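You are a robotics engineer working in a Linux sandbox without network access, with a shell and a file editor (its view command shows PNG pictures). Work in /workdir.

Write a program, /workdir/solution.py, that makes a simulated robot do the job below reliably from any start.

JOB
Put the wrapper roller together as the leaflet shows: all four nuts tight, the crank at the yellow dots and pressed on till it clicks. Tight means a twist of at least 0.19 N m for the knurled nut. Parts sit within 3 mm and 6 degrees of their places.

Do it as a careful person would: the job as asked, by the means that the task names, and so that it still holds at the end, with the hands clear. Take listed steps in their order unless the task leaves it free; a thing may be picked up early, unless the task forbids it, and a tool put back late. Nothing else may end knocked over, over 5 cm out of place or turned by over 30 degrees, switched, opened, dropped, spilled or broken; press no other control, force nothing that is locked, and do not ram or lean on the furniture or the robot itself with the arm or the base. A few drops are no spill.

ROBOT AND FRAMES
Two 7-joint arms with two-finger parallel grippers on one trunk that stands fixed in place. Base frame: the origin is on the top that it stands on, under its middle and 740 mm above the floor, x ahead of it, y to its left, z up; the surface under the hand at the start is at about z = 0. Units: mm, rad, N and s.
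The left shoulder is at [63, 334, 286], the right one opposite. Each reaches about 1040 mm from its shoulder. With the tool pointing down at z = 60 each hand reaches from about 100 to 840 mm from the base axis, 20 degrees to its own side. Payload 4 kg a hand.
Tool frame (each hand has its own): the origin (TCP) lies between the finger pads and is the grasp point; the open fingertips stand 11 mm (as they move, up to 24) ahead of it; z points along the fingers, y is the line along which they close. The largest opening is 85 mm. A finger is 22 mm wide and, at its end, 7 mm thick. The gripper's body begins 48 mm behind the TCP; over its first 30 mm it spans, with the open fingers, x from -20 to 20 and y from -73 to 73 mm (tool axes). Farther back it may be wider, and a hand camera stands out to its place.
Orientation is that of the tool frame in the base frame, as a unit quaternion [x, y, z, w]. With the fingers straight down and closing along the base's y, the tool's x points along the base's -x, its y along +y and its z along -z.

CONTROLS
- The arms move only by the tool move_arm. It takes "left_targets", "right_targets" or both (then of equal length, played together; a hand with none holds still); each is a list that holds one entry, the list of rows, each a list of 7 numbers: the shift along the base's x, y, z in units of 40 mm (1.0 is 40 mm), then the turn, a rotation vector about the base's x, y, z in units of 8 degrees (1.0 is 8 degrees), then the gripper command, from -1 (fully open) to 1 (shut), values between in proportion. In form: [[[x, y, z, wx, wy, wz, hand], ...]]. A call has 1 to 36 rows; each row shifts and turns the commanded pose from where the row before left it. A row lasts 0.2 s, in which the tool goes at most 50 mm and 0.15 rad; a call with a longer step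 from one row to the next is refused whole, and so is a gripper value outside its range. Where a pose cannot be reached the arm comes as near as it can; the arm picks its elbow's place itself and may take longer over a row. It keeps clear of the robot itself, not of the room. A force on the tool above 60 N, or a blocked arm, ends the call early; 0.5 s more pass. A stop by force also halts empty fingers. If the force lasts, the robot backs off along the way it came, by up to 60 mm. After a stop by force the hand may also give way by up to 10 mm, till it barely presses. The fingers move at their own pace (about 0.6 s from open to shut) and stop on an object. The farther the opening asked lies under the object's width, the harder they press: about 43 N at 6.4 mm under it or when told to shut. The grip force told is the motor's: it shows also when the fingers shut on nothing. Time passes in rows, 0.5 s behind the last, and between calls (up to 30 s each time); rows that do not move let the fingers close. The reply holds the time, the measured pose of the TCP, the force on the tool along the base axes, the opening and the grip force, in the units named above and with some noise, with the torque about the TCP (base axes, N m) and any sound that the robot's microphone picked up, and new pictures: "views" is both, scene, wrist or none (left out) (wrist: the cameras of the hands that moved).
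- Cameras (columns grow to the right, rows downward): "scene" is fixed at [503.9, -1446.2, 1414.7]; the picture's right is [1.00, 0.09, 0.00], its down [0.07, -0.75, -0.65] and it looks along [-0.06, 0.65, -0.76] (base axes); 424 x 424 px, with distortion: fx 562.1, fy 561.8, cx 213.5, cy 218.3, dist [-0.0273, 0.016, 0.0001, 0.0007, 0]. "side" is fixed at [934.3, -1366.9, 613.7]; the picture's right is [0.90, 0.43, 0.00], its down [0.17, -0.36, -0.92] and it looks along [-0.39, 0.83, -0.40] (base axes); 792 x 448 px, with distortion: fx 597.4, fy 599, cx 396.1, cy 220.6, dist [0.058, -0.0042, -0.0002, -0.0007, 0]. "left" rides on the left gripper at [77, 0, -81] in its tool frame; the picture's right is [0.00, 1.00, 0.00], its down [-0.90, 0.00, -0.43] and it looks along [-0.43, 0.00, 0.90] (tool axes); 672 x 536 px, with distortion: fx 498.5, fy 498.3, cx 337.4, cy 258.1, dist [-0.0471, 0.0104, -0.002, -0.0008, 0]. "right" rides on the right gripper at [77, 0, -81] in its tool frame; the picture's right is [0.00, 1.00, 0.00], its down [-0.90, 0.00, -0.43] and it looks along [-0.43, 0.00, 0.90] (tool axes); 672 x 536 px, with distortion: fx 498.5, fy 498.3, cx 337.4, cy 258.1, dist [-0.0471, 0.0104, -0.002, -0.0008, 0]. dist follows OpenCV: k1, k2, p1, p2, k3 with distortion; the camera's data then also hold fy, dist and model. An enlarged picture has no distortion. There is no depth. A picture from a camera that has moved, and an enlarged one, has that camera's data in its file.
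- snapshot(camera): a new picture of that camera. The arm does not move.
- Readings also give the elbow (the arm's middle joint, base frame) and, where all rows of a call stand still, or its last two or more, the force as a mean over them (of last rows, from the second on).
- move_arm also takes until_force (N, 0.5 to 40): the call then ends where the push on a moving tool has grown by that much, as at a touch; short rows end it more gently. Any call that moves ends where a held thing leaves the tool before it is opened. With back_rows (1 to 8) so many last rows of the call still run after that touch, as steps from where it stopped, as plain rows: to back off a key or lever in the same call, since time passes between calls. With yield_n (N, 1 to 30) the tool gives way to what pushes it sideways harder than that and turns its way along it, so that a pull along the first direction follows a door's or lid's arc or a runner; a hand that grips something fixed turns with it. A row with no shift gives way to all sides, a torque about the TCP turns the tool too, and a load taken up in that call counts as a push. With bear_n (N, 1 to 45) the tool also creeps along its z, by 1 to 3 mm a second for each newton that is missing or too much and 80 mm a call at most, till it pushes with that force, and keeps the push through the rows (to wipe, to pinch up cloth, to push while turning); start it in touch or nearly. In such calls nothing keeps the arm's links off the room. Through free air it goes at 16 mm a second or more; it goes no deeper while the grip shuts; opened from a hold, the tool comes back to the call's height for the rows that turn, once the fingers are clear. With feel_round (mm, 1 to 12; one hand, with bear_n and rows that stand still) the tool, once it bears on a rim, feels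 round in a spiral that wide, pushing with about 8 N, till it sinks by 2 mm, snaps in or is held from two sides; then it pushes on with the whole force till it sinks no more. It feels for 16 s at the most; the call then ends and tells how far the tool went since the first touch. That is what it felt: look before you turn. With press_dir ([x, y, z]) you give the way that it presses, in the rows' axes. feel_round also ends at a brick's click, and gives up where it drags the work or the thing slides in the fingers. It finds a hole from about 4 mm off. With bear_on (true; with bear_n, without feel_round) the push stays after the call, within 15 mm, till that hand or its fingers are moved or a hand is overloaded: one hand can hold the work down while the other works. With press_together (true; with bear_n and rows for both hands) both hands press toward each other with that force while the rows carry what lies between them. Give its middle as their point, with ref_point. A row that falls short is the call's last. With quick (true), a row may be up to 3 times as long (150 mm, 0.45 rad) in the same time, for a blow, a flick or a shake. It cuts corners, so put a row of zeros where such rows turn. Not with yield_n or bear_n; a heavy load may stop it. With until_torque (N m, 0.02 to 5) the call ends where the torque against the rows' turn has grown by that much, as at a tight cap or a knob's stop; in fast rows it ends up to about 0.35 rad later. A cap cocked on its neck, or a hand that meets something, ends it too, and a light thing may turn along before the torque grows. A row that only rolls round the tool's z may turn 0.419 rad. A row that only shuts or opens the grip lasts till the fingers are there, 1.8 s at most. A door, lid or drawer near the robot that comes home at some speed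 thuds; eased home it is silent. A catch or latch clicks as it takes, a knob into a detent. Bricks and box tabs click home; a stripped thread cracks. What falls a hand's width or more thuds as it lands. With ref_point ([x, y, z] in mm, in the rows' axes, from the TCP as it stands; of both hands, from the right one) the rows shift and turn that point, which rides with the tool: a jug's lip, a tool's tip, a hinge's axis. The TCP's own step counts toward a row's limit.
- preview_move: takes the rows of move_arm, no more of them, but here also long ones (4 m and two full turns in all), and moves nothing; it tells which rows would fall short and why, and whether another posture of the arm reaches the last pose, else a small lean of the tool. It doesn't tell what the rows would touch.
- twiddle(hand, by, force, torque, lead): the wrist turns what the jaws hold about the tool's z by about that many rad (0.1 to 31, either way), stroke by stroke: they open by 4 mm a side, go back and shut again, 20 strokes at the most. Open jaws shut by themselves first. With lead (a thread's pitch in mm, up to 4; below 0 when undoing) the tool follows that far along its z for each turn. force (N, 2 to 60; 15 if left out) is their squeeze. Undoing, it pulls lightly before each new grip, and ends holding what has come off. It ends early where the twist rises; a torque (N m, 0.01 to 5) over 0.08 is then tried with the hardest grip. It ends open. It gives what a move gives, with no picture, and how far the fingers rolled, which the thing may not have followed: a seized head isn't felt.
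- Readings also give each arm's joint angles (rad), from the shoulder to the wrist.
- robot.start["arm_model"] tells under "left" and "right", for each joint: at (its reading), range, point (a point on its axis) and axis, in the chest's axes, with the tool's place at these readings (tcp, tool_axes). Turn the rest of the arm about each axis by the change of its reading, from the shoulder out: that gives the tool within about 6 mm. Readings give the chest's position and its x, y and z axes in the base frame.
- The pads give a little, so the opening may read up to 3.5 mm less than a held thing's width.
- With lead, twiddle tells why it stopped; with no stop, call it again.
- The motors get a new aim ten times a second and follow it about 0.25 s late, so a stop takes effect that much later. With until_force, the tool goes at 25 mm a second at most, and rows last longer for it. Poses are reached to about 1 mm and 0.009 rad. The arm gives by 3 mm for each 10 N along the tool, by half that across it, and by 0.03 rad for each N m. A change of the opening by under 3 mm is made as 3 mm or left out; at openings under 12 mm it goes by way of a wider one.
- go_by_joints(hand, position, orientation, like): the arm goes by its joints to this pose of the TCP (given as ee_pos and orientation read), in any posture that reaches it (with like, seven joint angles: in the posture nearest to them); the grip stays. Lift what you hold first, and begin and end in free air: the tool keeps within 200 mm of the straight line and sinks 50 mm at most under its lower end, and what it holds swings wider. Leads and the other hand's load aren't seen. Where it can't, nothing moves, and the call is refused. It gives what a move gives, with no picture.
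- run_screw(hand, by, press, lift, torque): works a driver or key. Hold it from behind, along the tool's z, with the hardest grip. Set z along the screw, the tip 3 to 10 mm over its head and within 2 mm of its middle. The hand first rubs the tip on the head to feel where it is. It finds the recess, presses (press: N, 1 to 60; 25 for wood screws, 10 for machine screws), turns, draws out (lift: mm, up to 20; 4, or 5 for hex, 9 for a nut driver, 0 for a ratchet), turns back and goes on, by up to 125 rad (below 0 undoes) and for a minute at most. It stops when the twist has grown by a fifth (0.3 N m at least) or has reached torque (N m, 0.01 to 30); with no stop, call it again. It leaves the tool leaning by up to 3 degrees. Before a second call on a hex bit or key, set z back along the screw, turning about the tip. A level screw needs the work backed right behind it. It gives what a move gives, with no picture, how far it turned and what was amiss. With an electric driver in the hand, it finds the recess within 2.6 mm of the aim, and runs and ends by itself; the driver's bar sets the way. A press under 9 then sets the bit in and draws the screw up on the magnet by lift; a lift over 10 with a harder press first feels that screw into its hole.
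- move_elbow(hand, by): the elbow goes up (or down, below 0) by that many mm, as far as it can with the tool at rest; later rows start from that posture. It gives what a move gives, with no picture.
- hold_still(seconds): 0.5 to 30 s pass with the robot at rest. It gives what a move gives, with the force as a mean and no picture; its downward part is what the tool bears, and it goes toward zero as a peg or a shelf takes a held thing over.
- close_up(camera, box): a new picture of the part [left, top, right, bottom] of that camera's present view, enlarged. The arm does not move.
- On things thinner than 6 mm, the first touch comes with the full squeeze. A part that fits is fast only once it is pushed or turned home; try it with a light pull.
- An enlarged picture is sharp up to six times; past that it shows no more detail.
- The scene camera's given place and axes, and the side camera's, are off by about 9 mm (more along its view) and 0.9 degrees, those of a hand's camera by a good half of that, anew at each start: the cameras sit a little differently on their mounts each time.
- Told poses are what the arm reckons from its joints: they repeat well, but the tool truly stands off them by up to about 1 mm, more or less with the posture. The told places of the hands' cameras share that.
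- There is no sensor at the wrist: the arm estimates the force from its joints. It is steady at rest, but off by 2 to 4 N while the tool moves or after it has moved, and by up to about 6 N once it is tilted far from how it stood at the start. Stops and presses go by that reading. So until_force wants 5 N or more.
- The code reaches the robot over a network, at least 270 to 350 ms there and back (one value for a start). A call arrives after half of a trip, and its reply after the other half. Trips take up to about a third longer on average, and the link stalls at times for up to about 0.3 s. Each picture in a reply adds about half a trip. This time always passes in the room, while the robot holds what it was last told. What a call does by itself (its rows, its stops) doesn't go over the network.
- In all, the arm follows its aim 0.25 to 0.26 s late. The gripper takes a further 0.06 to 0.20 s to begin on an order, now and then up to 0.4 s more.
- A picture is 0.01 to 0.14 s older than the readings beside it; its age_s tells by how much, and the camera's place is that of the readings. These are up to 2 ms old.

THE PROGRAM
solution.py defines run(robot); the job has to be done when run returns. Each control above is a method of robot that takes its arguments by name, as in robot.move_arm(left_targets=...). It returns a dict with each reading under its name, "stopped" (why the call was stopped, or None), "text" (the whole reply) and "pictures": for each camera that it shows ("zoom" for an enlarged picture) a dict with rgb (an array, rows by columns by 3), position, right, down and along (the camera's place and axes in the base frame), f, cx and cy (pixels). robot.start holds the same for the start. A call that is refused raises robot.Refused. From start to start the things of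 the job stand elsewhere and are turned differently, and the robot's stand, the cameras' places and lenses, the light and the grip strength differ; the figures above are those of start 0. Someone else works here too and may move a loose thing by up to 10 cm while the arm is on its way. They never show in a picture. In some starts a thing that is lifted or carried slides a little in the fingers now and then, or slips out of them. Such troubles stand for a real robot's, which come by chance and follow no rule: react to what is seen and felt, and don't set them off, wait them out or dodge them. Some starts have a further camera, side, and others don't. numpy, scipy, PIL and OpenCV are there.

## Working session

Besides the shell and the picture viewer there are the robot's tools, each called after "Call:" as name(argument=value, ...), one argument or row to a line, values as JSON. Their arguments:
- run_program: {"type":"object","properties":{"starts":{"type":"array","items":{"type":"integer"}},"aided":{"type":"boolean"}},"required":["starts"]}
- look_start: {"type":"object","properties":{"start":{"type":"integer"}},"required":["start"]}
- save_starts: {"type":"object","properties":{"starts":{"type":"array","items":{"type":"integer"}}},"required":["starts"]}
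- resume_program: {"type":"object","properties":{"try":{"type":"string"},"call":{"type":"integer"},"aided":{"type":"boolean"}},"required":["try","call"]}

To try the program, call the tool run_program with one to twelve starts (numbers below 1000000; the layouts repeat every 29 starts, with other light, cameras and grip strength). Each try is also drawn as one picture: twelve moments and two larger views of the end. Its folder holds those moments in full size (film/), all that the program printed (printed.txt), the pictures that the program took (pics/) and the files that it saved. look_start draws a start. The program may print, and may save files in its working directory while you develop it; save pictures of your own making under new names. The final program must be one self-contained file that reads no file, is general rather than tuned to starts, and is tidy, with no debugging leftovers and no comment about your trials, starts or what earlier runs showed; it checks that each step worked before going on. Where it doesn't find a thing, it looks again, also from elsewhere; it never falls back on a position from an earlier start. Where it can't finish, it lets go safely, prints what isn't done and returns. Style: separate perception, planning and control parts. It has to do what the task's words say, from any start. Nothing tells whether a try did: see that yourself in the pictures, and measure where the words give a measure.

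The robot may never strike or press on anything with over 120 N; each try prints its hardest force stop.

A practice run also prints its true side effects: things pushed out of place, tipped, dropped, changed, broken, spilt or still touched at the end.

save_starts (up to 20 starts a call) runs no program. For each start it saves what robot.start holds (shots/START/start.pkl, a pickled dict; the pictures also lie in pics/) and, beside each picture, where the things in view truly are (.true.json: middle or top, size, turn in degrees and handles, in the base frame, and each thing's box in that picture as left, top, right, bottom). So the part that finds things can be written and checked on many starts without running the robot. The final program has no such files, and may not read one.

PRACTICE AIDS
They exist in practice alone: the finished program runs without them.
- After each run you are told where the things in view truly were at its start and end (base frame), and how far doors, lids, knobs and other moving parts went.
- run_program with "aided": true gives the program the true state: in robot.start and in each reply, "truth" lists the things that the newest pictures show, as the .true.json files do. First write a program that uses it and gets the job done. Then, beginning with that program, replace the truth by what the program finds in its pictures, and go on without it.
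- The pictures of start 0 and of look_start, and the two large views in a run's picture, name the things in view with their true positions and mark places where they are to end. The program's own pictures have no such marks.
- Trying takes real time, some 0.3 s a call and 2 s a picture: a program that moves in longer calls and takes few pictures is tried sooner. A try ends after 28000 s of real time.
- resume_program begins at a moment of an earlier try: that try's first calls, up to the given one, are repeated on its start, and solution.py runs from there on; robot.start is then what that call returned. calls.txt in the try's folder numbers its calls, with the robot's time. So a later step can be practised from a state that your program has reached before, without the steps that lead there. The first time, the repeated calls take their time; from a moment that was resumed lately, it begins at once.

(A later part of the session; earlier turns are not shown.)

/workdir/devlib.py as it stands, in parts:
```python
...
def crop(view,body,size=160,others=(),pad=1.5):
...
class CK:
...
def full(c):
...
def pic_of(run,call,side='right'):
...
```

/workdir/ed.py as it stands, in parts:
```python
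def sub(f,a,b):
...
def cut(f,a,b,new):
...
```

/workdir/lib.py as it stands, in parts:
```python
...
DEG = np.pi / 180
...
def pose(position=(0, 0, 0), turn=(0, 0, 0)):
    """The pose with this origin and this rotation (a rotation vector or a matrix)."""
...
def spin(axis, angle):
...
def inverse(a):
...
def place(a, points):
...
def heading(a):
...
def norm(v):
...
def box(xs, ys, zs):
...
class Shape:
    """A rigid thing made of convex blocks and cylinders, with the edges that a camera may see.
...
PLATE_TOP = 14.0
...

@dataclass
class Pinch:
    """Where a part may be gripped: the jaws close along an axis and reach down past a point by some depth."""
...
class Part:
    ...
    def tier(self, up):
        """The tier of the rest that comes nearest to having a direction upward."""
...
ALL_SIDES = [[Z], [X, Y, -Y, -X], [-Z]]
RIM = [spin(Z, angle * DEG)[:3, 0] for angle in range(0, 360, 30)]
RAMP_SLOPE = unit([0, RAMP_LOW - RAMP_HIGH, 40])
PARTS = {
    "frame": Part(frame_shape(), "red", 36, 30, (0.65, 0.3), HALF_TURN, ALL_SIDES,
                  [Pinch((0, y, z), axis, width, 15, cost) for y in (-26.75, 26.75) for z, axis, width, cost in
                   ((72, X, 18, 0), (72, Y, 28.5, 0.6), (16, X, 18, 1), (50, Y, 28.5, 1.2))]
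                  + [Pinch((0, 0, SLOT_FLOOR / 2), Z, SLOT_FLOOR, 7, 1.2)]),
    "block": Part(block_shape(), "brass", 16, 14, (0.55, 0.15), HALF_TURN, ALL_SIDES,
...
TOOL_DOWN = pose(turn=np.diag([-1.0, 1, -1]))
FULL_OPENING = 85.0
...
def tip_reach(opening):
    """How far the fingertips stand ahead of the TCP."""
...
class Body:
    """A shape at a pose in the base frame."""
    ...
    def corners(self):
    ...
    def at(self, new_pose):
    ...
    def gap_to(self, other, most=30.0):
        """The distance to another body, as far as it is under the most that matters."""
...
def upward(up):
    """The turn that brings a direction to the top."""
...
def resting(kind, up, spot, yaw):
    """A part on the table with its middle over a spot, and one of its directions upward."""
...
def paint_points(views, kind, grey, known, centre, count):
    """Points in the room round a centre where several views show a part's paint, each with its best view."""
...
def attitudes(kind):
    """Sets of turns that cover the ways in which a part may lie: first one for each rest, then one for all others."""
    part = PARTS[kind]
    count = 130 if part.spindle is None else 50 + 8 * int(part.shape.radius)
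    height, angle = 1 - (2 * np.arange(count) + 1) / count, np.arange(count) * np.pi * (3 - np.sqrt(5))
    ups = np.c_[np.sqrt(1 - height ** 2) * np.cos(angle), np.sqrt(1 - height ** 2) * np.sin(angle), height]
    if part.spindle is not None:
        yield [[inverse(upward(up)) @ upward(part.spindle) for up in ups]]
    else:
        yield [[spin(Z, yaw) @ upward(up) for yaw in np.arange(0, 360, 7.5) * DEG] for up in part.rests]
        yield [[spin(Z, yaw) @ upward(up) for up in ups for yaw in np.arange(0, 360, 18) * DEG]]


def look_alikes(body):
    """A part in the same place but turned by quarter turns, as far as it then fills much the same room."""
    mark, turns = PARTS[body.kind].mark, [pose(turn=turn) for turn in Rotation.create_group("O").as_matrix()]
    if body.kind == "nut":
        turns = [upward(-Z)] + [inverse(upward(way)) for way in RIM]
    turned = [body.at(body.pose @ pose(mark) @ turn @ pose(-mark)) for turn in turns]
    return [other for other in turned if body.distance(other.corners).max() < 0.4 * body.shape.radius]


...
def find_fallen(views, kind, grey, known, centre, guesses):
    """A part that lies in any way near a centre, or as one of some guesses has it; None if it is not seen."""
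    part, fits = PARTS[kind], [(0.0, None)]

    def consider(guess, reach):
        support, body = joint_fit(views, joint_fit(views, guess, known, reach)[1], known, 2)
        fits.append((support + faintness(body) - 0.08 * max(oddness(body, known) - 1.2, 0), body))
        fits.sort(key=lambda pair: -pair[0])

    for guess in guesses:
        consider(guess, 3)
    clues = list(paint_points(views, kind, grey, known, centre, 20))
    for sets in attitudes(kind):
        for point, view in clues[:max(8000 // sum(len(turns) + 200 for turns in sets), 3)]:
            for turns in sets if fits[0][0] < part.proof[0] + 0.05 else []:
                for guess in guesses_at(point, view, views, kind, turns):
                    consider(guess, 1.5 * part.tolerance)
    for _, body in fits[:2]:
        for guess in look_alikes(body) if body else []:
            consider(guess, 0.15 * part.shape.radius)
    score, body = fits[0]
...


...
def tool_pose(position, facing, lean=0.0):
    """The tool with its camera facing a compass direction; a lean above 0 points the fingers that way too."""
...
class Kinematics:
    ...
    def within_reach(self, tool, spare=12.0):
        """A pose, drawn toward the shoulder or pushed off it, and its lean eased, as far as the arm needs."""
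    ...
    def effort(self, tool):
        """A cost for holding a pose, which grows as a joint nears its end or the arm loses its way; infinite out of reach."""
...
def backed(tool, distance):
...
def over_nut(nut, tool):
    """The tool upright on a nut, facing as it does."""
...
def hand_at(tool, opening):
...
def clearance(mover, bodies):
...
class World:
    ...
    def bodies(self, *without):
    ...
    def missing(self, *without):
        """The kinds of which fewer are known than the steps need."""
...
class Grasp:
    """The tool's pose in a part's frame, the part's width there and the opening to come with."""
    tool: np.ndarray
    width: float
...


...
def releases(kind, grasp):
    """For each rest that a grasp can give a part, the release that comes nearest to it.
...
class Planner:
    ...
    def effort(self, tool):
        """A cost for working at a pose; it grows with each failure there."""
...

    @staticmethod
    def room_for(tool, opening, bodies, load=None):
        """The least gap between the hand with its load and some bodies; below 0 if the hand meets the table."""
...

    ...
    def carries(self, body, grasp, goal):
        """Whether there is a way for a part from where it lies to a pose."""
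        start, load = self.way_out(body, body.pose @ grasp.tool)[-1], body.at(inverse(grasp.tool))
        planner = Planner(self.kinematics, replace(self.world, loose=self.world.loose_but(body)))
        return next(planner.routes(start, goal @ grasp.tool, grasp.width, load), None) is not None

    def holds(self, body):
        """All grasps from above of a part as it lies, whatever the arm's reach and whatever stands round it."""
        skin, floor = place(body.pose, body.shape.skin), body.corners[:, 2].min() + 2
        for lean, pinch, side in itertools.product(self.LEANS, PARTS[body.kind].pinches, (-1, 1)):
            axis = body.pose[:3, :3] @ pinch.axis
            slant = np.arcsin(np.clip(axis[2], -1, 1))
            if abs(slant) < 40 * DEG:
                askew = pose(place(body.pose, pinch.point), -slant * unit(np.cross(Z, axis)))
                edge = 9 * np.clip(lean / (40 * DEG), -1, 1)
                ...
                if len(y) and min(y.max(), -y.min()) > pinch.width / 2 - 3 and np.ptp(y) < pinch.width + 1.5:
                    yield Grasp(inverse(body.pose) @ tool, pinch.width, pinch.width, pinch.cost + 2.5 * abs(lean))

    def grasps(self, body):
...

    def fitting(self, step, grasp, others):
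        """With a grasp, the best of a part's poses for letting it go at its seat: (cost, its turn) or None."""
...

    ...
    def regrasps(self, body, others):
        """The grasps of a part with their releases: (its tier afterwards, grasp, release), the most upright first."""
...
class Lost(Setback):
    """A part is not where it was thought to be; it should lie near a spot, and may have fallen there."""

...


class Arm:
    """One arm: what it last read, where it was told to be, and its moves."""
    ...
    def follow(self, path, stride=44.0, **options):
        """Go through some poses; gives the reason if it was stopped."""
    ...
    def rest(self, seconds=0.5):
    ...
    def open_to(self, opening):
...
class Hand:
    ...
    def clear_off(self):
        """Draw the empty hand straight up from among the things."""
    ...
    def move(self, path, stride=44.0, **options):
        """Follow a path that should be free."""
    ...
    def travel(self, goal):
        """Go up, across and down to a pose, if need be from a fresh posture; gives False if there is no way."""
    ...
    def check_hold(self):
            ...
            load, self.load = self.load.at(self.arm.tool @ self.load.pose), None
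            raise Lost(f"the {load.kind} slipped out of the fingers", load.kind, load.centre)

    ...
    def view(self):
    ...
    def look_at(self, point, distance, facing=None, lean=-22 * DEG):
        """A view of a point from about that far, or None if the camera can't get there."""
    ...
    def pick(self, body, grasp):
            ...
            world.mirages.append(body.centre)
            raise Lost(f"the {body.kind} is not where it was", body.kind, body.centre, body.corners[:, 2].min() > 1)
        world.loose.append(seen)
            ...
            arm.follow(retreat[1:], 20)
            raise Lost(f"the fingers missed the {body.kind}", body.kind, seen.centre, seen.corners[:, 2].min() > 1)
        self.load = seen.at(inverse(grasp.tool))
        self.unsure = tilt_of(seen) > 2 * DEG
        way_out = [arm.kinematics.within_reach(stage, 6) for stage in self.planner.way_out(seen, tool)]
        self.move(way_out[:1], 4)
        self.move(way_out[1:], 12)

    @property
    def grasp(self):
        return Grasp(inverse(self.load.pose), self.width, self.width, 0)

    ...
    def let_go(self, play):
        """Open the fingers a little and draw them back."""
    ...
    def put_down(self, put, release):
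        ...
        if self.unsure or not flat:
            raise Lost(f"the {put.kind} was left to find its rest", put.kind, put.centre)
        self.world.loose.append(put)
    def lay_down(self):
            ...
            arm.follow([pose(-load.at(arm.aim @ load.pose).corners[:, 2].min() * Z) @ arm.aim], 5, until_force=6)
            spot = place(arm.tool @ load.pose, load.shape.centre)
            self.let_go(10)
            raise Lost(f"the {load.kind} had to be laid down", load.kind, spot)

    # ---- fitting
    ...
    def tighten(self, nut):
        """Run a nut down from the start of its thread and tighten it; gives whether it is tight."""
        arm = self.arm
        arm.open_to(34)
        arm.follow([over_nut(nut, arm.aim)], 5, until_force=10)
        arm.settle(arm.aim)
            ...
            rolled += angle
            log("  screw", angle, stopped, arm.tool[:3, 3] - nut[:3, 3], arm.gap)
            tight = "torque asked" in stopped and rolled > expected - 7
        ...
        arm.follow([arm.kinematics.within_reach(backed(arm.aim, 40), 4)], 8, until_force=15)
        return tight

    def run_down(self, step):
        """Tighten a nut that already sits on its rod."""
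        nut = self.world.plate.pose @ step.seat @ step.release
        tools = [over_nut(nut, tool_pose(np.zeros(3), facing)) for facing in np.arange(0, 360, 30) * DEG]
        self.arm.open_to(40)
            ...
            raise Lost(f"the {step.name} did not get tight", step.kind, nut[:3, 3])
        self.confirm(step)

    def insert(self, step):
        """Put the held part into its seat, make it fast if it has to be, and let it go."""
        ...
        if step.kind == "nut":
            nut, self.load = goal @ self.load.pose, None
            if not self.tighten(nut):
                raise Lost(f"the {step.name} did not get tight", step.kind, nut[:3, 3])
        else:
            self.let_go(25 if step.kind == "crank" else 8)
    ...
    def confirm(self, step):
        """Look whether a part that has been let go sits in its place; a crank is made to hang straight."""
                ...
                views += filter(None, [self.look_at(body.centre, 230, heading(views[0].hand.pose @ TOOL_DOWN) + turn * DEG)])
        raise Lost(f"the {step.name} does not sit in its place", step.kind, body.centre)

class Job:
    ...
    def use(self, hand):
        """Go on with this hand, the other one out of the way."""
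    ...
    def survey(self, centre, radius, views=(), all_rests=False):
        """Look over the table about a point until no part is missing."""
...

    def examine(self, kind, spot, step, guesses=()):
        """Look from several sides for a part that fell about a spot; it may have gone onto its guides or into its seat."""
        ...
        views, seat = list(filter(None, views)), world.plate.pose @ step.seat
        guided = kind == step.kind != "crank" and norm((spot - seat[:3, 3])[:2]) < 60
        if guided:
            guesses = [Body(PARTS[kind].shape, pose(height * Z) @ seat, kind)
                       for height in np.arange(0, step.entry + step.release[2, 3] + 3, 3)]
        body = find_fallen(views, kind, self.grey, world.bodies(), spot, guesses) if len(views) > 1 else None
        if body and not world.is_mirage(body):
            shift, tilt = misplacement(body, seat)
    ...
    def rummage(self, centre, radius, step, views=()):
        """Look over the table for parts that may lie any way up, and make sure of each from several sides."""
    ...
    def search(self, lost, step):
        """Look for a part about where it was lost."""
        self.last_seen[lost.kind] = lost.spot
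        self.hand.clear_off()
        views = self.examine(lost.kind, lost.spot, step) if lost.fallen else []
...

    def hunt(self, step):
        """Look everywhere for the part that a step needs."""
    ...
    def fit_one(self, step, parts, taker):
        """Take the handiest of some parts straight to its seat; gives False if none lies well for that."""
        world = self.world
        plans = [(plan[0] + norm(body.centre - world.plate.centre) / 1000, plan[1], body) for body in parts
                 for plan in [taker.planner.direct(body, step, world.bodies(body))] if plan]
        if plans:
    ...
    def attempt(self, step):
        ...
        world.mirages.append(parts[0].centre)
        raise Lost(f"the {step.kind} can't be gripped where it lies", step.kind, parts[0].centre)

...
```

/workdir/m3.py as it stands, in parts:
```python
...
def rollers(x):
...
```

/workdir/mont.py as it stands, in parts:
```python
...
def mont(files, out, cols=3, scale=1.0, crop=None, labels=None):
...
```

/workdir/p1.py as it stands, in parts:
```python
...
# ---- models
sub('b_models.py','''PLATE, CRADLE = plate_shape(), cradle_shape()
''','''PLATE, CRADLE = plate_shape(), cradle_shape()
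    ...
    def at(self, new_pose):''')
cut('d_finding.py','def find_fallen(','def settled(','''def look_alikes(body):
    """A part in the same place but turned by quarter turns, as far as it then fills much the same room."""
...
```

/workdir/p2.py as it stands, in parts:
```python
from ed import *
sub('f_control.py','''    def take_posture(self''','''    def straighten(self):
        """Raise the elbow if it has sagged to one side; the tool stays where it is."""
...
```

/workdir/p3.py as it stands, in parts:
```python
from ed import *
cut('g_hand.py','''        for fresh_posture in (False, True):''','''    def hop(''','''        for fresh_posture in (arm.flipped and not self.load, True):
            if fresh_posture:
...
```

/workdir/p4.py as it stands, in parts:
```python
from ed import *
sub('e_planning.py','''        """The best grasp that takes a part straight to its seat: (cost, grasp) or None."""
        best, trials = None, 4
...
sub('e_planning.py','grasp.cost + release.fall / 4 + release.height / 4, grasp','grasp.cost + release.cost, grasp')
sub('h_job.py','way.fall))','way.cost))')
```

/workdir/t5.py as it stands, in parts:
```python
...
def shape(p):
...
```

```bash
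cd /workdir && export OMP_NUM_THREADS=1 OPENBLAS_NUM_THREADS=1 && cat > t23.py <<'EOF'
from devlib import *
import lib
R='041_start36'
c=CK(f'{R}/ck_e591.pkl'); P=full(c); W=c.world
snaps=[int(l.split()[0]) for l in open(f'runs/{R}/calls.txt') if 'snapshot' in l and 550<int(l.split()[0])<604]; print(snaps)
ims=[]
for n in snaps:
    v=c.view(pic_of(R,n)); b=resting('nut',Y,np.array([457.6,-507.4,0]),0)
    ims.append(crop(v,Body(Shape([box((-1,1),(-1,1),(-1,1))]),pose(b.centre)),200,pad=16))
mont(ims,'v/a.png',6,1,labels=[str(n) for n in snaps])
vs=[c.view(pic_of(R,n)) for n in snaps[4:7]]
lib.log=print
b=find_fallen(vs,'nut',c.grey,W.bodies(),np.array([457.6,-507.4,0]),[resting('nut',X,np.array([457.6,-507.4,0]),y) for y in np.arange(0,6.2,.5)]); print(b.pose)
W.loose.append(b); o=W.bodies(b)
for t,g,r in itertools.islice(P.regrasps(b,o),8):
    tool=b.pose@g.tool; print(t,round(g.cost,1),round(r.cost,1),'y',tool[:3,1],'z',tool[:3,2],'tipc',place(tool,(0,0,tip_reach(25)))-b.centre,'top',r.top)
for g in P.holds(b):
    tool=b.pose@g.tool
    if abs(tool[2,1])<0.1 and tool[2,2]>-0.9: print('level',tool[:3,2],round(P.effort(tool),1),[(round(r.cost,1),r.top) for r in releases('nut',g) if r.rest[2]>.9])
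EOF
python3 t23.py
```

```text
[556, 560, 564, 568, 572, 576, 581, 597, 603]
  fallen nut 0.78 [ 457.47 -507.25   11.58] [1.   0.   0.01]
[[  -0.      0.85    0.52  453.9 ]
 [  -0.     -0.52    0.85 -513.1 ]
 [   1.      0.      0.     12.5 ]
 [   0.      0.      0.      1.  ]]
0 0.9 2.8 y [-0.74  0.45  0.5 ] z [-0.58 -0.05 -0.81] tipc [ 1.82 -3.55  5.9 ] top [0.31 0.18 0.93]
0 2.5 1.2 y [-0.74  0.45  0.5 ] z [-0.67 -0.59 -0.46] tipc [ 4.26 -5.67 11.43] top [0. 0. 1.]
0 0.0 3.9 y [ 0.74 -0.45 -0.5 ] z [-0.43  0.26 -0.87] tipc [2.42 1.04 2.64] top [0.39 0.23 0.89]
0 0.4 3.7 y [ 0.74 -0.45 -0.5 ] z [-0.51  0.11 -0.85] tipc [ 2.08 -1.35  4.3 ] top [0.27 0.15 0.95]
0 1.4 2.8 y [-0.74  0.45 -0.5 ] z [ 0.22 -0.54 -0.81] tipc [-3.99  0.    5.9 ] top [ 0.31 -0.18  0.93]
1 0.0 0.0 y [ 0.85 -0.52  0.  ] z [ 0.  0. -1.] tipc [ 1.12  1.83 -7.  ] top [1. 0. 0.]
1 0.0 0.0 y [-0.85  0.52  0.  ] z [ 0.  0. -1.] tipc [ 1.12  1.83 -7.  ] top [1. 0. 0.]
1 0.0 0.0 y [ 0.74 -0.45 -0.5 ] z [-0.43  0.26 -0.87] tipc [2.42 1.04 2.64] top [0.87 0.5  0.  ]
level [ 0.28  0.45 -0.85] 0.4 []
level [-0.28 -0.45 -0.85] 0.4 [(np.float64(3.0), array([0.31, 0.  , 0.95]))]
level [ 0.28  0.45 -0.85] 0.4 []
level [-0.28 -0.45 -0.85] 0.4 [(np.float64(3.1), array([0.21, 0.  , 0.98]))]
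level [-0.28 -0.45 -0.85] 0.0 [(np.float64(3.0), array([ 0.31, -0.  ,  0.95]))]
level [ 0.28  0.45 -0.85] 0.0 []
level [-0.28 -0.45 -0.85] 0.0 [(np.float64(3.1), array([ 0.21, -0.  ,  0.98]))]
level [ 0.28  0.45 -0.85] 0.0 []
level [ 0.37  0.6  -0.71] 0.7 []
level [-0.37 -0.6  -0.71] 0.6 [(np.float64(2.3), array([0.16, 0.  , 0.99]))]
level [ 0.37  0.6  -0.71] 0.7 []
level [-0.37 -0.6  -0.71] 0.6 [(np.float64(2.3), array([0.1 , 0.  , 0.99]))]
level [-0.37 -0.6  -0.71] 0.0 [(np.float64(2.3), array([ 0.16, -0.  ,  0.99]))]
level [ 0.37  0.6  -0.71] 0.0 []
level [-0.37 -0.6  -0.71] 0.0 [(np.float64(2.3), array([ 0.1 , -0.  ,  0.99]))]
level [ 0.37  0.6  -0.71] 0.0 []
level [ 0.44  0.72 -0.53] 0.9 []
level [-0.44 -0.72 -0.53] 0.8 [(np.float64(1.2), array([0., 0., 1.]))]
level [ 0.44  0.72 -0.53] 0.9 []
level [-0.44 -0.72 -0.53] 0.8 [(np.float64(1.2), array([0., 0., 1.]))]
```

View /workdir/v/a.png

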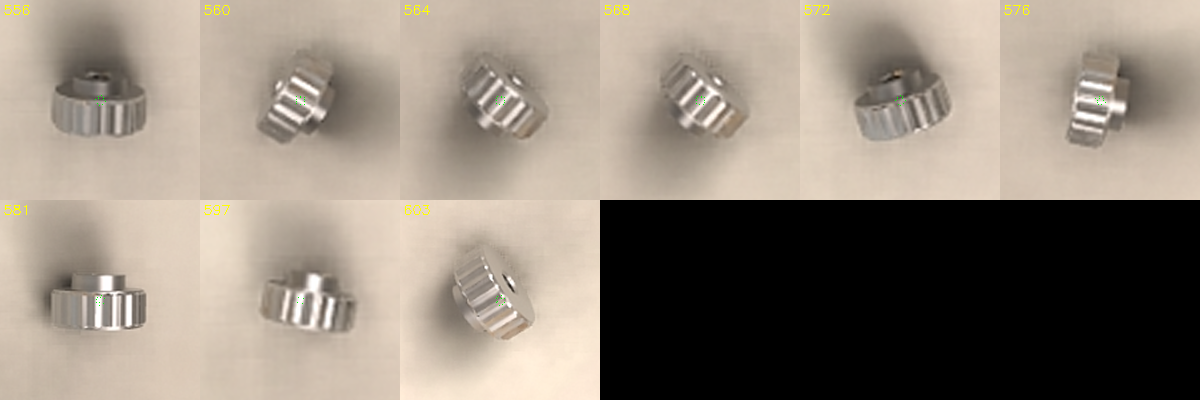

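```bash
cd /workdir && export OMP_NUM_THREADS=1 OPENBLAS_NUM_THREADS=1 && cat t14.py; python3 t14.py 041 | cut -c1-150; awk '/STEP plain back nut/{p=1} p' runs/041_start29/log.txt | sed 's/  */ /g' | cut -c1-150 | head -6
```

```text
from devlib import *
import re,sys,os
for d in sorted(sum([glob.glob(f'runs/{r}_start*') for r in sys.argv[1:]],[])):
    if not os.path.exists(d+'/ck_0.pkl') or 1000<=int(d.split('start')[1])<3000: continue
    c=CK(d[5:]+'/ck_0.pkl'); L=open(d+'/log.txt').read().split('\n'); inv=inverse(c.world.plate.pose)
    for i,l in enumerate(L):
        if 'slipped' in l:
            ck=re.search(r'CHECKPOINT (\w+)',L[i+1]).group(1); e=pickle.load(open(f'{d}/ck_{ck}.pkl','rb')); t=place(inv,e['hands'][e['side']]['aim'][:3,3])
            out=''
            for m in L[i+2:]:
                if m.startswith(('STEP','LOST','  pick')): break
                g=re.match(r'  fallen ([a-z ]+) ([\d.]+) \[(.*?)\] \[(.*?)\]',m)
                if g: out=f"{g.group(2)} at {place(inv,np.array(g.group(3).split(),float)).round()} up {np.array(g.group(4).split(),float).round(1)}"
            print(d[5:],l.split()[2],'tool',t.round(),out)
041_start29 nut tool [-69.  34. 170.] 0.37 at [-104.   64.   24.] up [-0.7  0.7  0.2]
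041_start30 frame tool [215.  26. 113.] 0.86 at [203.   9.  44.] up [-0. -0.  1.]
041_start30 bar tool [206.  -3.  91.] 0.88 at [232. -46.   6.] up [-0.  0.  1.]
041_start32 crank tool [183.  68. 126.] 0.69 at [209.  82.  11.] up [-0.  1. -0.]
041_start34 nut tool [-107.  205.   72.] 0.78 at [-202.  223.    9.] up [-0.2 -0.   1. ]
041_start34 ramp tool [-218.  121.   78.] 0.97 at [-217.  113.   30.] up [ 0. -0.  1.]
041_start36 nut tool [185.  35. 130.] 0.86 at [271.  60.   7.] up [ 0.  0. -1.]
041_start37 block tool [ 66. -52. 183.] 0.71 at [ -90. -167.   16.] up [-0.  0.  1.]
041_start40 frame tool [ 86.  31. 140.] 0.88 at [86.  0. 59.] up [ 0. -0.  1.]
041_start40 nut tool [347. -98.  54.] 0.94 at [344. -99.   8.] up [-0.1  0.2  1. ]
041_start43 drive tool [  5.  92. 176.] 0.75 at [  5. 130.  34.] up [0.  0.8 0.6]
041_start43 crank tool [169.  45. 172.] 0.68 at [348.  59.  11.] up [ 0.  1. -0.]
041_start48 block tool [234. 104.  67.] 0.76 at [222. 108.  16.] up [-0. -0.  1.]
041_start48 block tool [182. 116. 117.] 0.74 at [241. 140.  13.] up [-1. -0.  0.]
041_start48 bar tool [ 64. -26. 171.] 0.7 at [ 91. -77.  18.] up [-0.  0. -1.]
STEP plain back nut call 491
 pick nut [ 556.59 -576.25 6.85] off [-0.92 2.31 -0. ] 0.0 support 0.83 lean 0
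 gap 24.8 43.2 [ 0.2 -0.2 1.6]
 HEARD thud
 stopped stopped in row 17 (right hand): the held thing left the tool; the commanded pose is now the measured one
LOST the nut slipped out of the fingers
```

```bash
cd /workdir && export OMP_NUM_THREADS=1 OPENBLAS_NUM_THREADS=1 && cat > e_tmp.py <<'EOF'
from ed import *
# 1 slants
sub('e_planning.py','''        skin, floor = place(body.pose, body.shape.skin), body.corners[:, 2].min() + 2
        for lean, pinch, side in itertools.product(self.LEANS, PARTS[body.kind].pinches, (-1, 1)):
''','''        part, skin, floor = PARTS[body.kind], place(body.pose, body.shape.skin), body.corners[:, 2].min() + 2
        for lean, pinch, side in itertools.product(self.LEANS, part.pinches, (-1, 1)):
''')
sub('e_planning.py','''            if abs(slant) < 40 * DEG:
''','''            if abs(slant) < (40 if part.spindle is None else 10) * DEG:
''')
sub('e_planning.py','''                    yield Grasp(inverse(body.pose) @ tool, pinch.width, pinch.width, pinch.cost + 2.5 * abs(lean))
''','''                    yield Grasp(inverse(body.pose) @ tool, pinch.width, pinch.cost + 2.5 * abs(lean) + 3 * abs(slant))
''')
cut('e_planning.py','''    """The tool's pose in a part's frame, the part's width''','@dataclass\nclass Release','''    """The tool's pose in a part's frame, the part's width there, the opening to come with and the shifts to leave by."""
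    tool: np.ndarray
    width: float
    cost: float = 0.0
    opening: float = None
    way_out: tuple = ()


''')
sub('g_hand.py','Grasp(inverse(self.load.pose), self.width, self.width, 0)','Grasp(inverse(self.load.pose), self.width)')
# 5 ways out
cut('e_planning.py','''    @staticmethod
    def way_out(body, tool):''','    def fitting(','''    def way_out(self, body, grasp, others):
        """How to lift a gripped part: straight up off another thing, or along the fingers; None if there is no room."""
        tool, needed = body.pose @ grasp.tool, min(2, clearance(body, others) - 1)
        ways = [(6 * Z, 28 * Z)] if body.corners[:, 2].min() > 5 else []
        for first, last in ways + [(rise * Z, rise * Z - length * tool[:3, 2]) for rise, length in ((6, 22), (2, 60))]:
            shifts = [pose(shift) for shift in (first, (first + last) / 2, last, last + 25 * Z)]
            if all(clearance(body.at(shift @ body.pose), others) > needed
                   and self.room_for(shift @ tool, grasp.width, others) > 0 for shift in shifts):
                return first, last
        return None

    def usable(self, body, grasp, others):
        """The grasp with the opening that leaves most room to go in and out, or None if there is no room."""
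        tool = body.pose @ grasp.tool
        for play, needed in ((20, 8), (14, 4), (9, 2)):
            opening = min(grasp.width + play, FULL_OPENING)
            if all(self.room_for(backed(tool, distance), opening, others) >= needed for distance in (0, 30, 65)) \\
                    and hand_at(tool, opening).gap_to(body) > 0.5:
                way_out = self.way_out(body, grasp, others)
                return way_out and Grasp(grasp.tool, grasp.width, grasp.cost + (20 - play) / 20, opening, way_out)
        return None

''')
sub('e_planning.py','self.way_out(body, body.pose @ grasp.tool)[-1], body.at','pose(grasp.way_out[-1]) @ body.pose @ grasp.tool, body.at')
sub('g_hand.py','''        way_out = [arm.kinematics.within_reach(stage, 6) for stage in self.planner.way_out(seen, tool)]
        self.move(way_out[:1], 4)
        self.move(way_out[1:], 12)
''','''        for shift, stride in zip(grasp.way_out, (4, 12)):
            self.move([arm.kinematics.within_reach(pose(shift) @ tool, 6)], stride)
''')
sub('e_planning.py','''        """Whether there is a way for a part from where it lies to a pose."""
        start, load = pose(grasp.way_out[-1]) @ body.pose @ grasp.tool, body.at(inverse(grasp.tool))
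''','''        """Whether there is a way for a part from where it lies to a pose."""
        start, load = pose(sum(grasp.way_out[-1:], 0 * Z)) @ body.pose @ grasp.tool, body.at(inverse(grasp.tool))
''')
sub('b_models.py','RIM = [spin(Z, angle * DEG)[:3, 0] for angle in range(0, 360, 30)]','RIM = [spin(Z, angle * DEG)[:3, 0] for angle in range(0, 360, 30)]')
# 2 Lost
cut('f_control.py','''    """A part is not where it was thought to be; it should''','class Arm:','''    """A part is not where it was last thought to be; it should lie near there, and may have fallen."""

    def __init__(self, message, body, fallen=True):
        super().__init__(f"the {body.kind} {message}")
        self.body, self.fallen = body, fallen


''')
sub('g_hand.py','Lost(f"the {load.kind} slipped out of the fingers", load.kind, load.centre)','Lost("slipped out of the fingers", load)')
sub('g_hand.py','Lost(f"the {body.kind} is not where it was", body.kind, body.centre, body','Lost("is not where it was", body, body')
sub('g_hand.py','Lost(f"the fingers missed the {body.kind}", body.kind, seen.centre, seen','Lost("was missed by the fingers", seen, seen')
sub('g_hand.py','Lost(f"the {put.kind} was left to find its rest", put.kind, put.centre)','Lost("was left to find its rest", put)')
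sub('g_hand.py','''            spot = place(arm.tool @ load.pose, load.shape.centre)
            self.let_go(10)
            raise Lost(f"the {load.kind} had to be laid down", load.kind, spot)
''','''            laid = load.at(arm.tool @ load.pose)
            self.let_go(10)
            raise Lost("had to be laid down", laid)
''')
sub('g_hand.py','''        """Run a nut down from the start of its thread and tighten it; gives whether it is tight."""
        arm = self.arm
        arm.open_to(34)
        arm.follow([over_nut(nut, arm.aim)], 5''','''        """Run a nut down from the start of its thread and tighten it."""
        arm = self.arm
        arm.open_to(34)
        arm.follow([over_nut(nut.pose, arm.aim)], 5''')
sub('g_hand.py','arm.tool[:3, 3] - nut[:3, 3], arm.gap)','arm.tool[:3, 3] - nut.pose[:3, 3], arm.gap)')
sub('g_hand.py','''        return tight
''','''        if not tight:
            raise Lost("did not get tight", nut)
''')
cut('g_hand.py','''        nut = self.world.plate.pose @ step.seat @ step.release
''','''        self.confirm(step)

    def insert''','''        nut = Body(PARTS["nut"].shape, self.world.plate.pose @ step.seat @ step.release, "nut")
        tools = [over_nut(nut.pose, tool_pose(np.zeros(3), facing)) for facing in np.arange(0, 360, 30) * DEG]
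        self.arm.open_to(40)
        if not self.travel(backed(min(tools, key=self.planner.effort), 40)):
            raise Lost("could not be reached on its rod", nut)
        self.tighten(nut)
''')
sub('g_hand.py','''            nut, self.load = goal @ self.load.pose, None
            if not self.tighten(nut):
                raise Lost(f"the {step.name} did not get tight", step.kind, nut[:3, 3])
''','''            nut, self.load = self.load.at(goal @ self.load.pose), None
            self.tighten(nut)
''')
sub('g_hand.py','Lost(f"the {step.name} does not sit in its place", step.kind, body.centre)','Lost("does not sit in its place", body)')
sub('h_job.py','''Lost(f"the {step.kind} can't be gripped where it lies", step.kind, parts[0].centre)''','''Lost("can't be gripped where it lies", parts[0])''')
# 6 examine / search
cut('h_job.py','    def examine(','        guided = kind ==','''    def look_round(self, spot):
        """Views of a spot from three sides."""
        facing = heading(self.hand.arm.aim @ TOOL_DOWN)
        views = [self.hand.look_at(spot * (1, 1, 0) + 35 * Z, 320, facing + turn * DEG, -10 * DEG) for turn in (0, 110, -110)]
        return list(filter(None, views))

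    def look_under(self):
        """Slanting views of the plate under the rollers."""
        plate = self.world.plate.pose
        views = [self.hand.look_at(place(plate, (x, 0, PLATE_TOP + 8)), 320, heading(plate) + turn * DEG, 20 * DEG)
                 for x, turn in ((-25, 105), (25, 75), (25, -75), (-25, -105))]
        return list(filter(None, views))

    def examine(self, kind, spot, step, guesses=()):
        """Look from several sides for a part that fell about a spot; it may have gone onto its guides or into its seat."""
        world, hand, seat = self.world, self.hand, self.world.plate.pose @ step.seat
''')
sub('h_job.py','''            guesses = [Body(PARTS[kind].shape, pose(height * Z) @ seat, kind)
                       for height in np.arange(0, step.entry + step.release[2, 3] + 3, 3)]
        body = find_fallen(views, kind, self.grey, world.bodies(), spot, guesses) if len(views) > 1 else None
''','''            guesses = [*guesses, *(Body(PARTS[kind].shape, pose(height * Z) @ seat, kind)
                                   for height in np.arange(0, step.entry + step.release[2, 3] + 3, 3))]
        views = self.look_round(spot)
        body = find_fallen(views, kind, self.grey, world.bodies(), spot, guesses)
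        if not body and "drive roller" in world.fitted and norm((spot - world.plate.centre)[:2]) < 130:
            body = find_fallen(self.look_under(), kind, self.grey, world.bodies(), world.plate.centre, guesses)
''')
sub('d_finding.py','''    part, fits = PARTS[kind], [(0.0, None)]
''','''    part, fits = PARTS[kind], [(0.0, None)]
    if len(views) < 2:
        return None
''')
cut('h_job.py','''        self.last_seen[lost.kind] = lost.spot
''','    def hunt(','''        kind, spot = lost.body.kind, lost.body.centre * (1, 1, 0)
        self.last_seen[kind] = spot
        self.hand.clear_off()
        views = self.examine(kind, spot, step, [lost.body]) if lost.fallen else []
        if kind in self.world.missing():
            self.use(self.right)
            if lost.fallen:
                self.rummage(spot, 260, step, views)
            else:
                self.survey(spot, 160)
                if kind in self.world.missing():
                    self.examine(kind, spot, step, [lost.body])

''')
# 4 same side
sub('h_job.py','''        """Take the handiest of some parts straight to its seat; gives False if none lies well for that."""
        world = self.world
        plans = [(plan[0] + norm(body.centre - world.plate.centre) / 1000, plan[1], body) for body in parts
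''','''        """Take one of some parts straight to its seat, if possible not across the work; False if none lies well."""
        world = self.world
        plans = [(plan[0] + 5 * (place(inverse(world.plate.pose), body.centre)[0] * step.seat[0, 3] < 0), plan[1], body)
                 for body in parts
''')
# 3 nut rests
cut('d_finding.py','''    if part.spindle is not None:
        yield [[inverse''','def look_alikes','''    rests = part.rests if part.spindle is None else [tier[0] for tier in part.tiers]
    yield [[spin(Z, yaw) @ upward(up) for yaw in np.arange(0, 360, 7.5) * DEG] for up in rests]
    if part.spindle is None:
        yield [[spin(Z, yaw) @ upward(up) for up in ups for yaw in np.arange(0, 360, 18) * DEG]]
    else:
        yield [[inverse(upward(up)) @ upward(part.spindle) for up in ups]]


''')
EOF
python3 e_tmp.py && python3 build.py x_dev.py && cat > t24.py <<'EOF'
from devlib import *
import lib,time
lib.log=print
R='041_start36'
for e,n in ((550,3),(653,None)):
    c=CK(f'{R}/ck_e{e}.pkl'); full(c)
    snaps=[int(l.split()[0]) for l in open(f'runs/{R}/calls.txt') if 'snapshot' in l and int(l.split()[0])>e]
    sel=snaps[:3] if n else snaps[3:6]
    vs=[c.view(pic_of(R,k)) for k in sel]; spot=np.array([457,-507,0.]); t0=time.time()
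    print(sel,[p for p,v in paint_points(vs,'nut',c.grey,c.world.bodies(),spot,4)])
    find_fallen(vs,'nut',c.grey,c.world.bodies(),spot,[]); print(time.time()-t0)
EOF
python3 t24.py
```

```text
[556, 560, 564] [array([ 452.  , -509.75,   16.25]), array([ 452.  , -503.  ,   29.75]), array([ 452. , -498.5,   18.5]), array([ 452. , -507.5,    5. ])]
  fallen nut 0.54 [ 452.71 -508.04   11.82] [ 1.   -0.    0.07]
22.945226430892944
[671, 675, 679] [array([ 447.5, -507.5,   14. ]), array([ 449.75, -500.75,   27.5 ]), array([ 454.25, -500.75,   38.75]), array([ 445.25, -498.5 ,   54.5 ])]
  fallen nut 0.51 [ 452.25 -507.35   12.68] [ 0.89 -0.42 -0.17]
17.690863609313965
```

```bash
cd /workdir && ls && wc -l src/*.py && cat cfg.json && cat build.py
```

```text
__pycache__
build.py
cfg.json
cfg_bench.json
det0.pkl
det1.pkl
dev.py
devlib.py
e0.py
e1.py
e_drop.py
e_tip.py
e_tmp.py
ed.py
ev.sh
fallen_cases.pkl
final_preview.py
fix.pkl
lg.sh
lib.py
lib_old.py
m1.py
m2.py
m3.py
m4.py
meas.py
mont.py
ms.py
o0
o1
p1.py
p2.py
p3.py
p4.py
pics
q1.py
runs
shots
solution.py
src
src_v1
src_v2
src_v3
src_v4
start0
t1.py
t10.py
t11.py
t12.py
t13.py
t14.py
t15.py
t16.py
t17.py
t18.py
t19.py
t2.py
t20.py
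t21.py
t22.py
t23.py
t24.py
t3.py
t4.py
t5.py
t6.py
t7.py
t8.py
t9.py
tr.py
truth.pkl
v
x_dev.py
x_survey.py
x_t.py
   185 src/a_geometry.py
   254 src/b_models.py
   327 src/c_perception.py
   326 src/d_finding.py
   509 src/e_planning.py
   145 src/f_control.py
   390 src/g_hand.py
   261 src/h_job.py
  2397 total
{"from":{"2000":{"steps":0,"extra":"e_drop.py","drops":5,"drop_kinds":["ramp","nut","bar","ramp","block","frame","nut"]}}}
import glob,sys,re,ast
src=''.join(open(f).read() for f in sorted(glob.glob('/workdir/src/*.py')))
open('/workdir/lib.py','w').write(src)
def stripped(src):
    def is_log(n): return isinstance(n,ast.Expr) and isinstance(n.value,ast.Call) and getattr(n.value.func,'id','')=='log'
    drop=set()
    for n in ast.walk(ast.parse(src)):
        if is_log(n) or isinstance(n,ast.If) and not n.orelse and all(map(is_log,n.body)): drop|=set(range(n.lineno,n.end_lineno+1))
        if isinstance(n,ast.FunctionDef) and n.name=='log': drop|=set(range(n.lineno,n.end_lineno+3))
    out=''.join(l for i,l in enumerate(src.splitlines(True),1) if i not in drop); ast.parse(out); assert 'log(' not in out
    return out
if len(sys.argv)>1:
    open('/workdir/solution.py','w').write(stripped(src) if sys.argv[1]=='final' else src+'\n\n'+open(sys.argv[1]).read())
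open('/workdir/final_preview.py','w').write(stripped(src))
```

```bash
cd /workdir && python3 build.py final && wc solution.py && grep -n "open(\|pickle\|cfg" solution.py | head
```

```text
  2359  14302 116777 solution.py
```

Call:
run_program(
  starts=[41,44],
)

```text
start 41: the program ran to its end; ended at 1938 s after 750 calls; force stops 0; side effects: none; picture: runs/042_start41/film.png
truly, at the start (base frame, mm): side frame middle [190.0, -175.0, 44.0], turned -28.0 degrees; bridge bar middle [203.0, -376.0, 6.0], turned -53.0 degrees; bearing block middle [267.0, -117.0, 17.0], turned -86.0 degrees; bearing block middle [220.0, -65.0, 17.0], turned -171.0 degrees; dough ramp middle [244.0, 40.0, 29.0], turned -36.0 degrees; side frame middle [370.0, -420.0, 44.0], turned -54.0 degrees; bridge bar middle [516.0, -394.0, 6.0], turned -177.0 degrees; bearing block middle [480.0, -459.0, 17.0], turned -3.0 degrees; bearing block middle [286.0, -431.0, 17.0], turned -36.0 degrees; dough ramp middle [618.0, -347.0, 29.0], turned 146.0 degrees; drive roller middle [464.0, -165.0, 29.0], turned 42.0 degrees; pressure roller middle [509.0, -110.0, 29.0], turned 42.0 degrees; knurled nut middle [98.0, -37.0, 7.0], turned -177.0 degrees; knurled nut middle [130.0, -96.0, 7.0], turned -169.0 degrees; knurled nut middle [461.0, -529.0, 7.0], turned -39.0 degrees; knurled nut middle [616.0, -472.0, 7.0], turned -21.0 degrees
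truly, at the end (base frame, mm): side frame middle [297.0, -183.0, 58.0], turned -45.0 degrees; bridge bar middle [297.0, -183.0, 108.0], turned -45.0 degrees; bearing block middle [417.0, -304.0, 85.0], turned 135.0 degrees; bearing block middle [296.0, -183.0, 52.0], turned 135.0 degrees; dough ramp middle [318.0, -283.0, 43.0], turned -45.0 degrees; side frame middle [417.0, -304.0, 58.0], turned -45.0 degrees; bridge bar middle [417.0, -304.0, 108.0], turned 135.0 degrees; bearing block middle [417.0, -304.0, 52.0], turned -45.0 degrees; bearing block middle [296.0, -183.0, 85.0], turned -45.0 degrees; dough ramp middle [396.0, -205.0, 43.0], turned 135.0 degrees; drive roller middle [362.0, -248.0, 62.0], turned -135.0 degrees; pressure roller middle [354.0, -241.0, 95.0], turned 45.0 degrees; knurled nut middle [318.0, -163.0, 121.0], turned 53.0 degrees; knurled nut middle [276.0, -205.0, 121.0], turned 113.0 degrees; knurled nut middle [438.0, -283.0, 121.0], turned -72.0 degrees; knurled nut middle [396.0, -326.0, 121.0], turned -112.0 degrees
The wrapper roller is put together.

start 44: the program ran to its end; ended at 2036 s after 794 calls; force stops 0; side effects: none; picture: runs/042_start44/film.png
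truly, at the start (base frame, mm): side frame middle [224.0, -295.0, 44.0], turned -40.0 degrees; bridge bar middle [421.0, -583.0, 6.0], turned -139.0 degrees; bearing block middle [120.0, -427.0, 17.0], turned 126.0 degrees; bearing block middle [194.0, -409.0, 17.0], turned 84.0 degrees; dough ramp middle [311.0, -141.0, 29.0], turned -36.0 degrees; side frame middle [468.0, -528.0, 44.0], turned -36.0 degrees; bridge bar middle [376.0, -629.0, 6.0], turned -138.0 degrees; bearing block middle [336.0, -656.0, 17.0], turned 104.0 degrees; bearing block middle [649.0, -565.0, 17.0], turned -41.0 degrees; dough ramp middle [565.0, -429.0, 29.0], turned 43.0 degrees; drive roller middle [446.0, -293.0, 29.0], turned 46.0 degrees; pressure roller middle [487.0, -235.0, 29.0], turned 46.0 degrees; knurled nut middle [117.0, -220.0, 7.0], turned -76.0 degrees; knurled nut middle [153.0, -302.0, 7.0], turned 60.0 degrees; knurled nut middle [537.0, -553.0, 7.0], turned -53.0 degrees; knurled nut middle [449.0, -674.0, 7.0], turned 170.0 degrees
truly, at the end (base frame, mm): side frame middle [298.0, -325.0, 58.0], turned -45.0 degrees; bridge bar middle [418.0, -445.0, 108.0], turned 135.0 degrees; bearing block middle [417.0, -445.0, 85.0], turned -45.0 degrees; bearing block middle [297.0, -325.0, 85.0], turned 135.0 degrees; dough ramp middle [396.0, -347.0, 43.0], turned 135.0 degrees; side frame middle [417.0, -446.0, 58.0], turned 135.0 degrees; bridge bar middle [298.0, -325.0, 108.0], turned -45.0 degrees; bearing block middle [297.0, -325.0, 52.0], turned -45.0 degrees; bearing block middle [417.0, -445.0, 52.0], turned 135.0 degrees; dough ramp middle [319.0, -424.0, 43.0], turned -45.0 degrees; drive roller middle [363.0, -390.0, 62.0], turned -135.0 degrees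; pressure roller middle [354.0, -382.0, 95.0], turned 45.0 degrees; knurled nut middle [276.0, -346.0, 121.0], turned -122.0 degrees; knurled nut middle [438.0, -424.0, 121.0], turned -48.0 degrees; knurled nut middle [318.0, -304.0, 121.0], turned -121.0 degrees; knurled nut middle [396.0, -467.0, 121.0], turned 98.0 degrees
The wrapper roller is put together.
```

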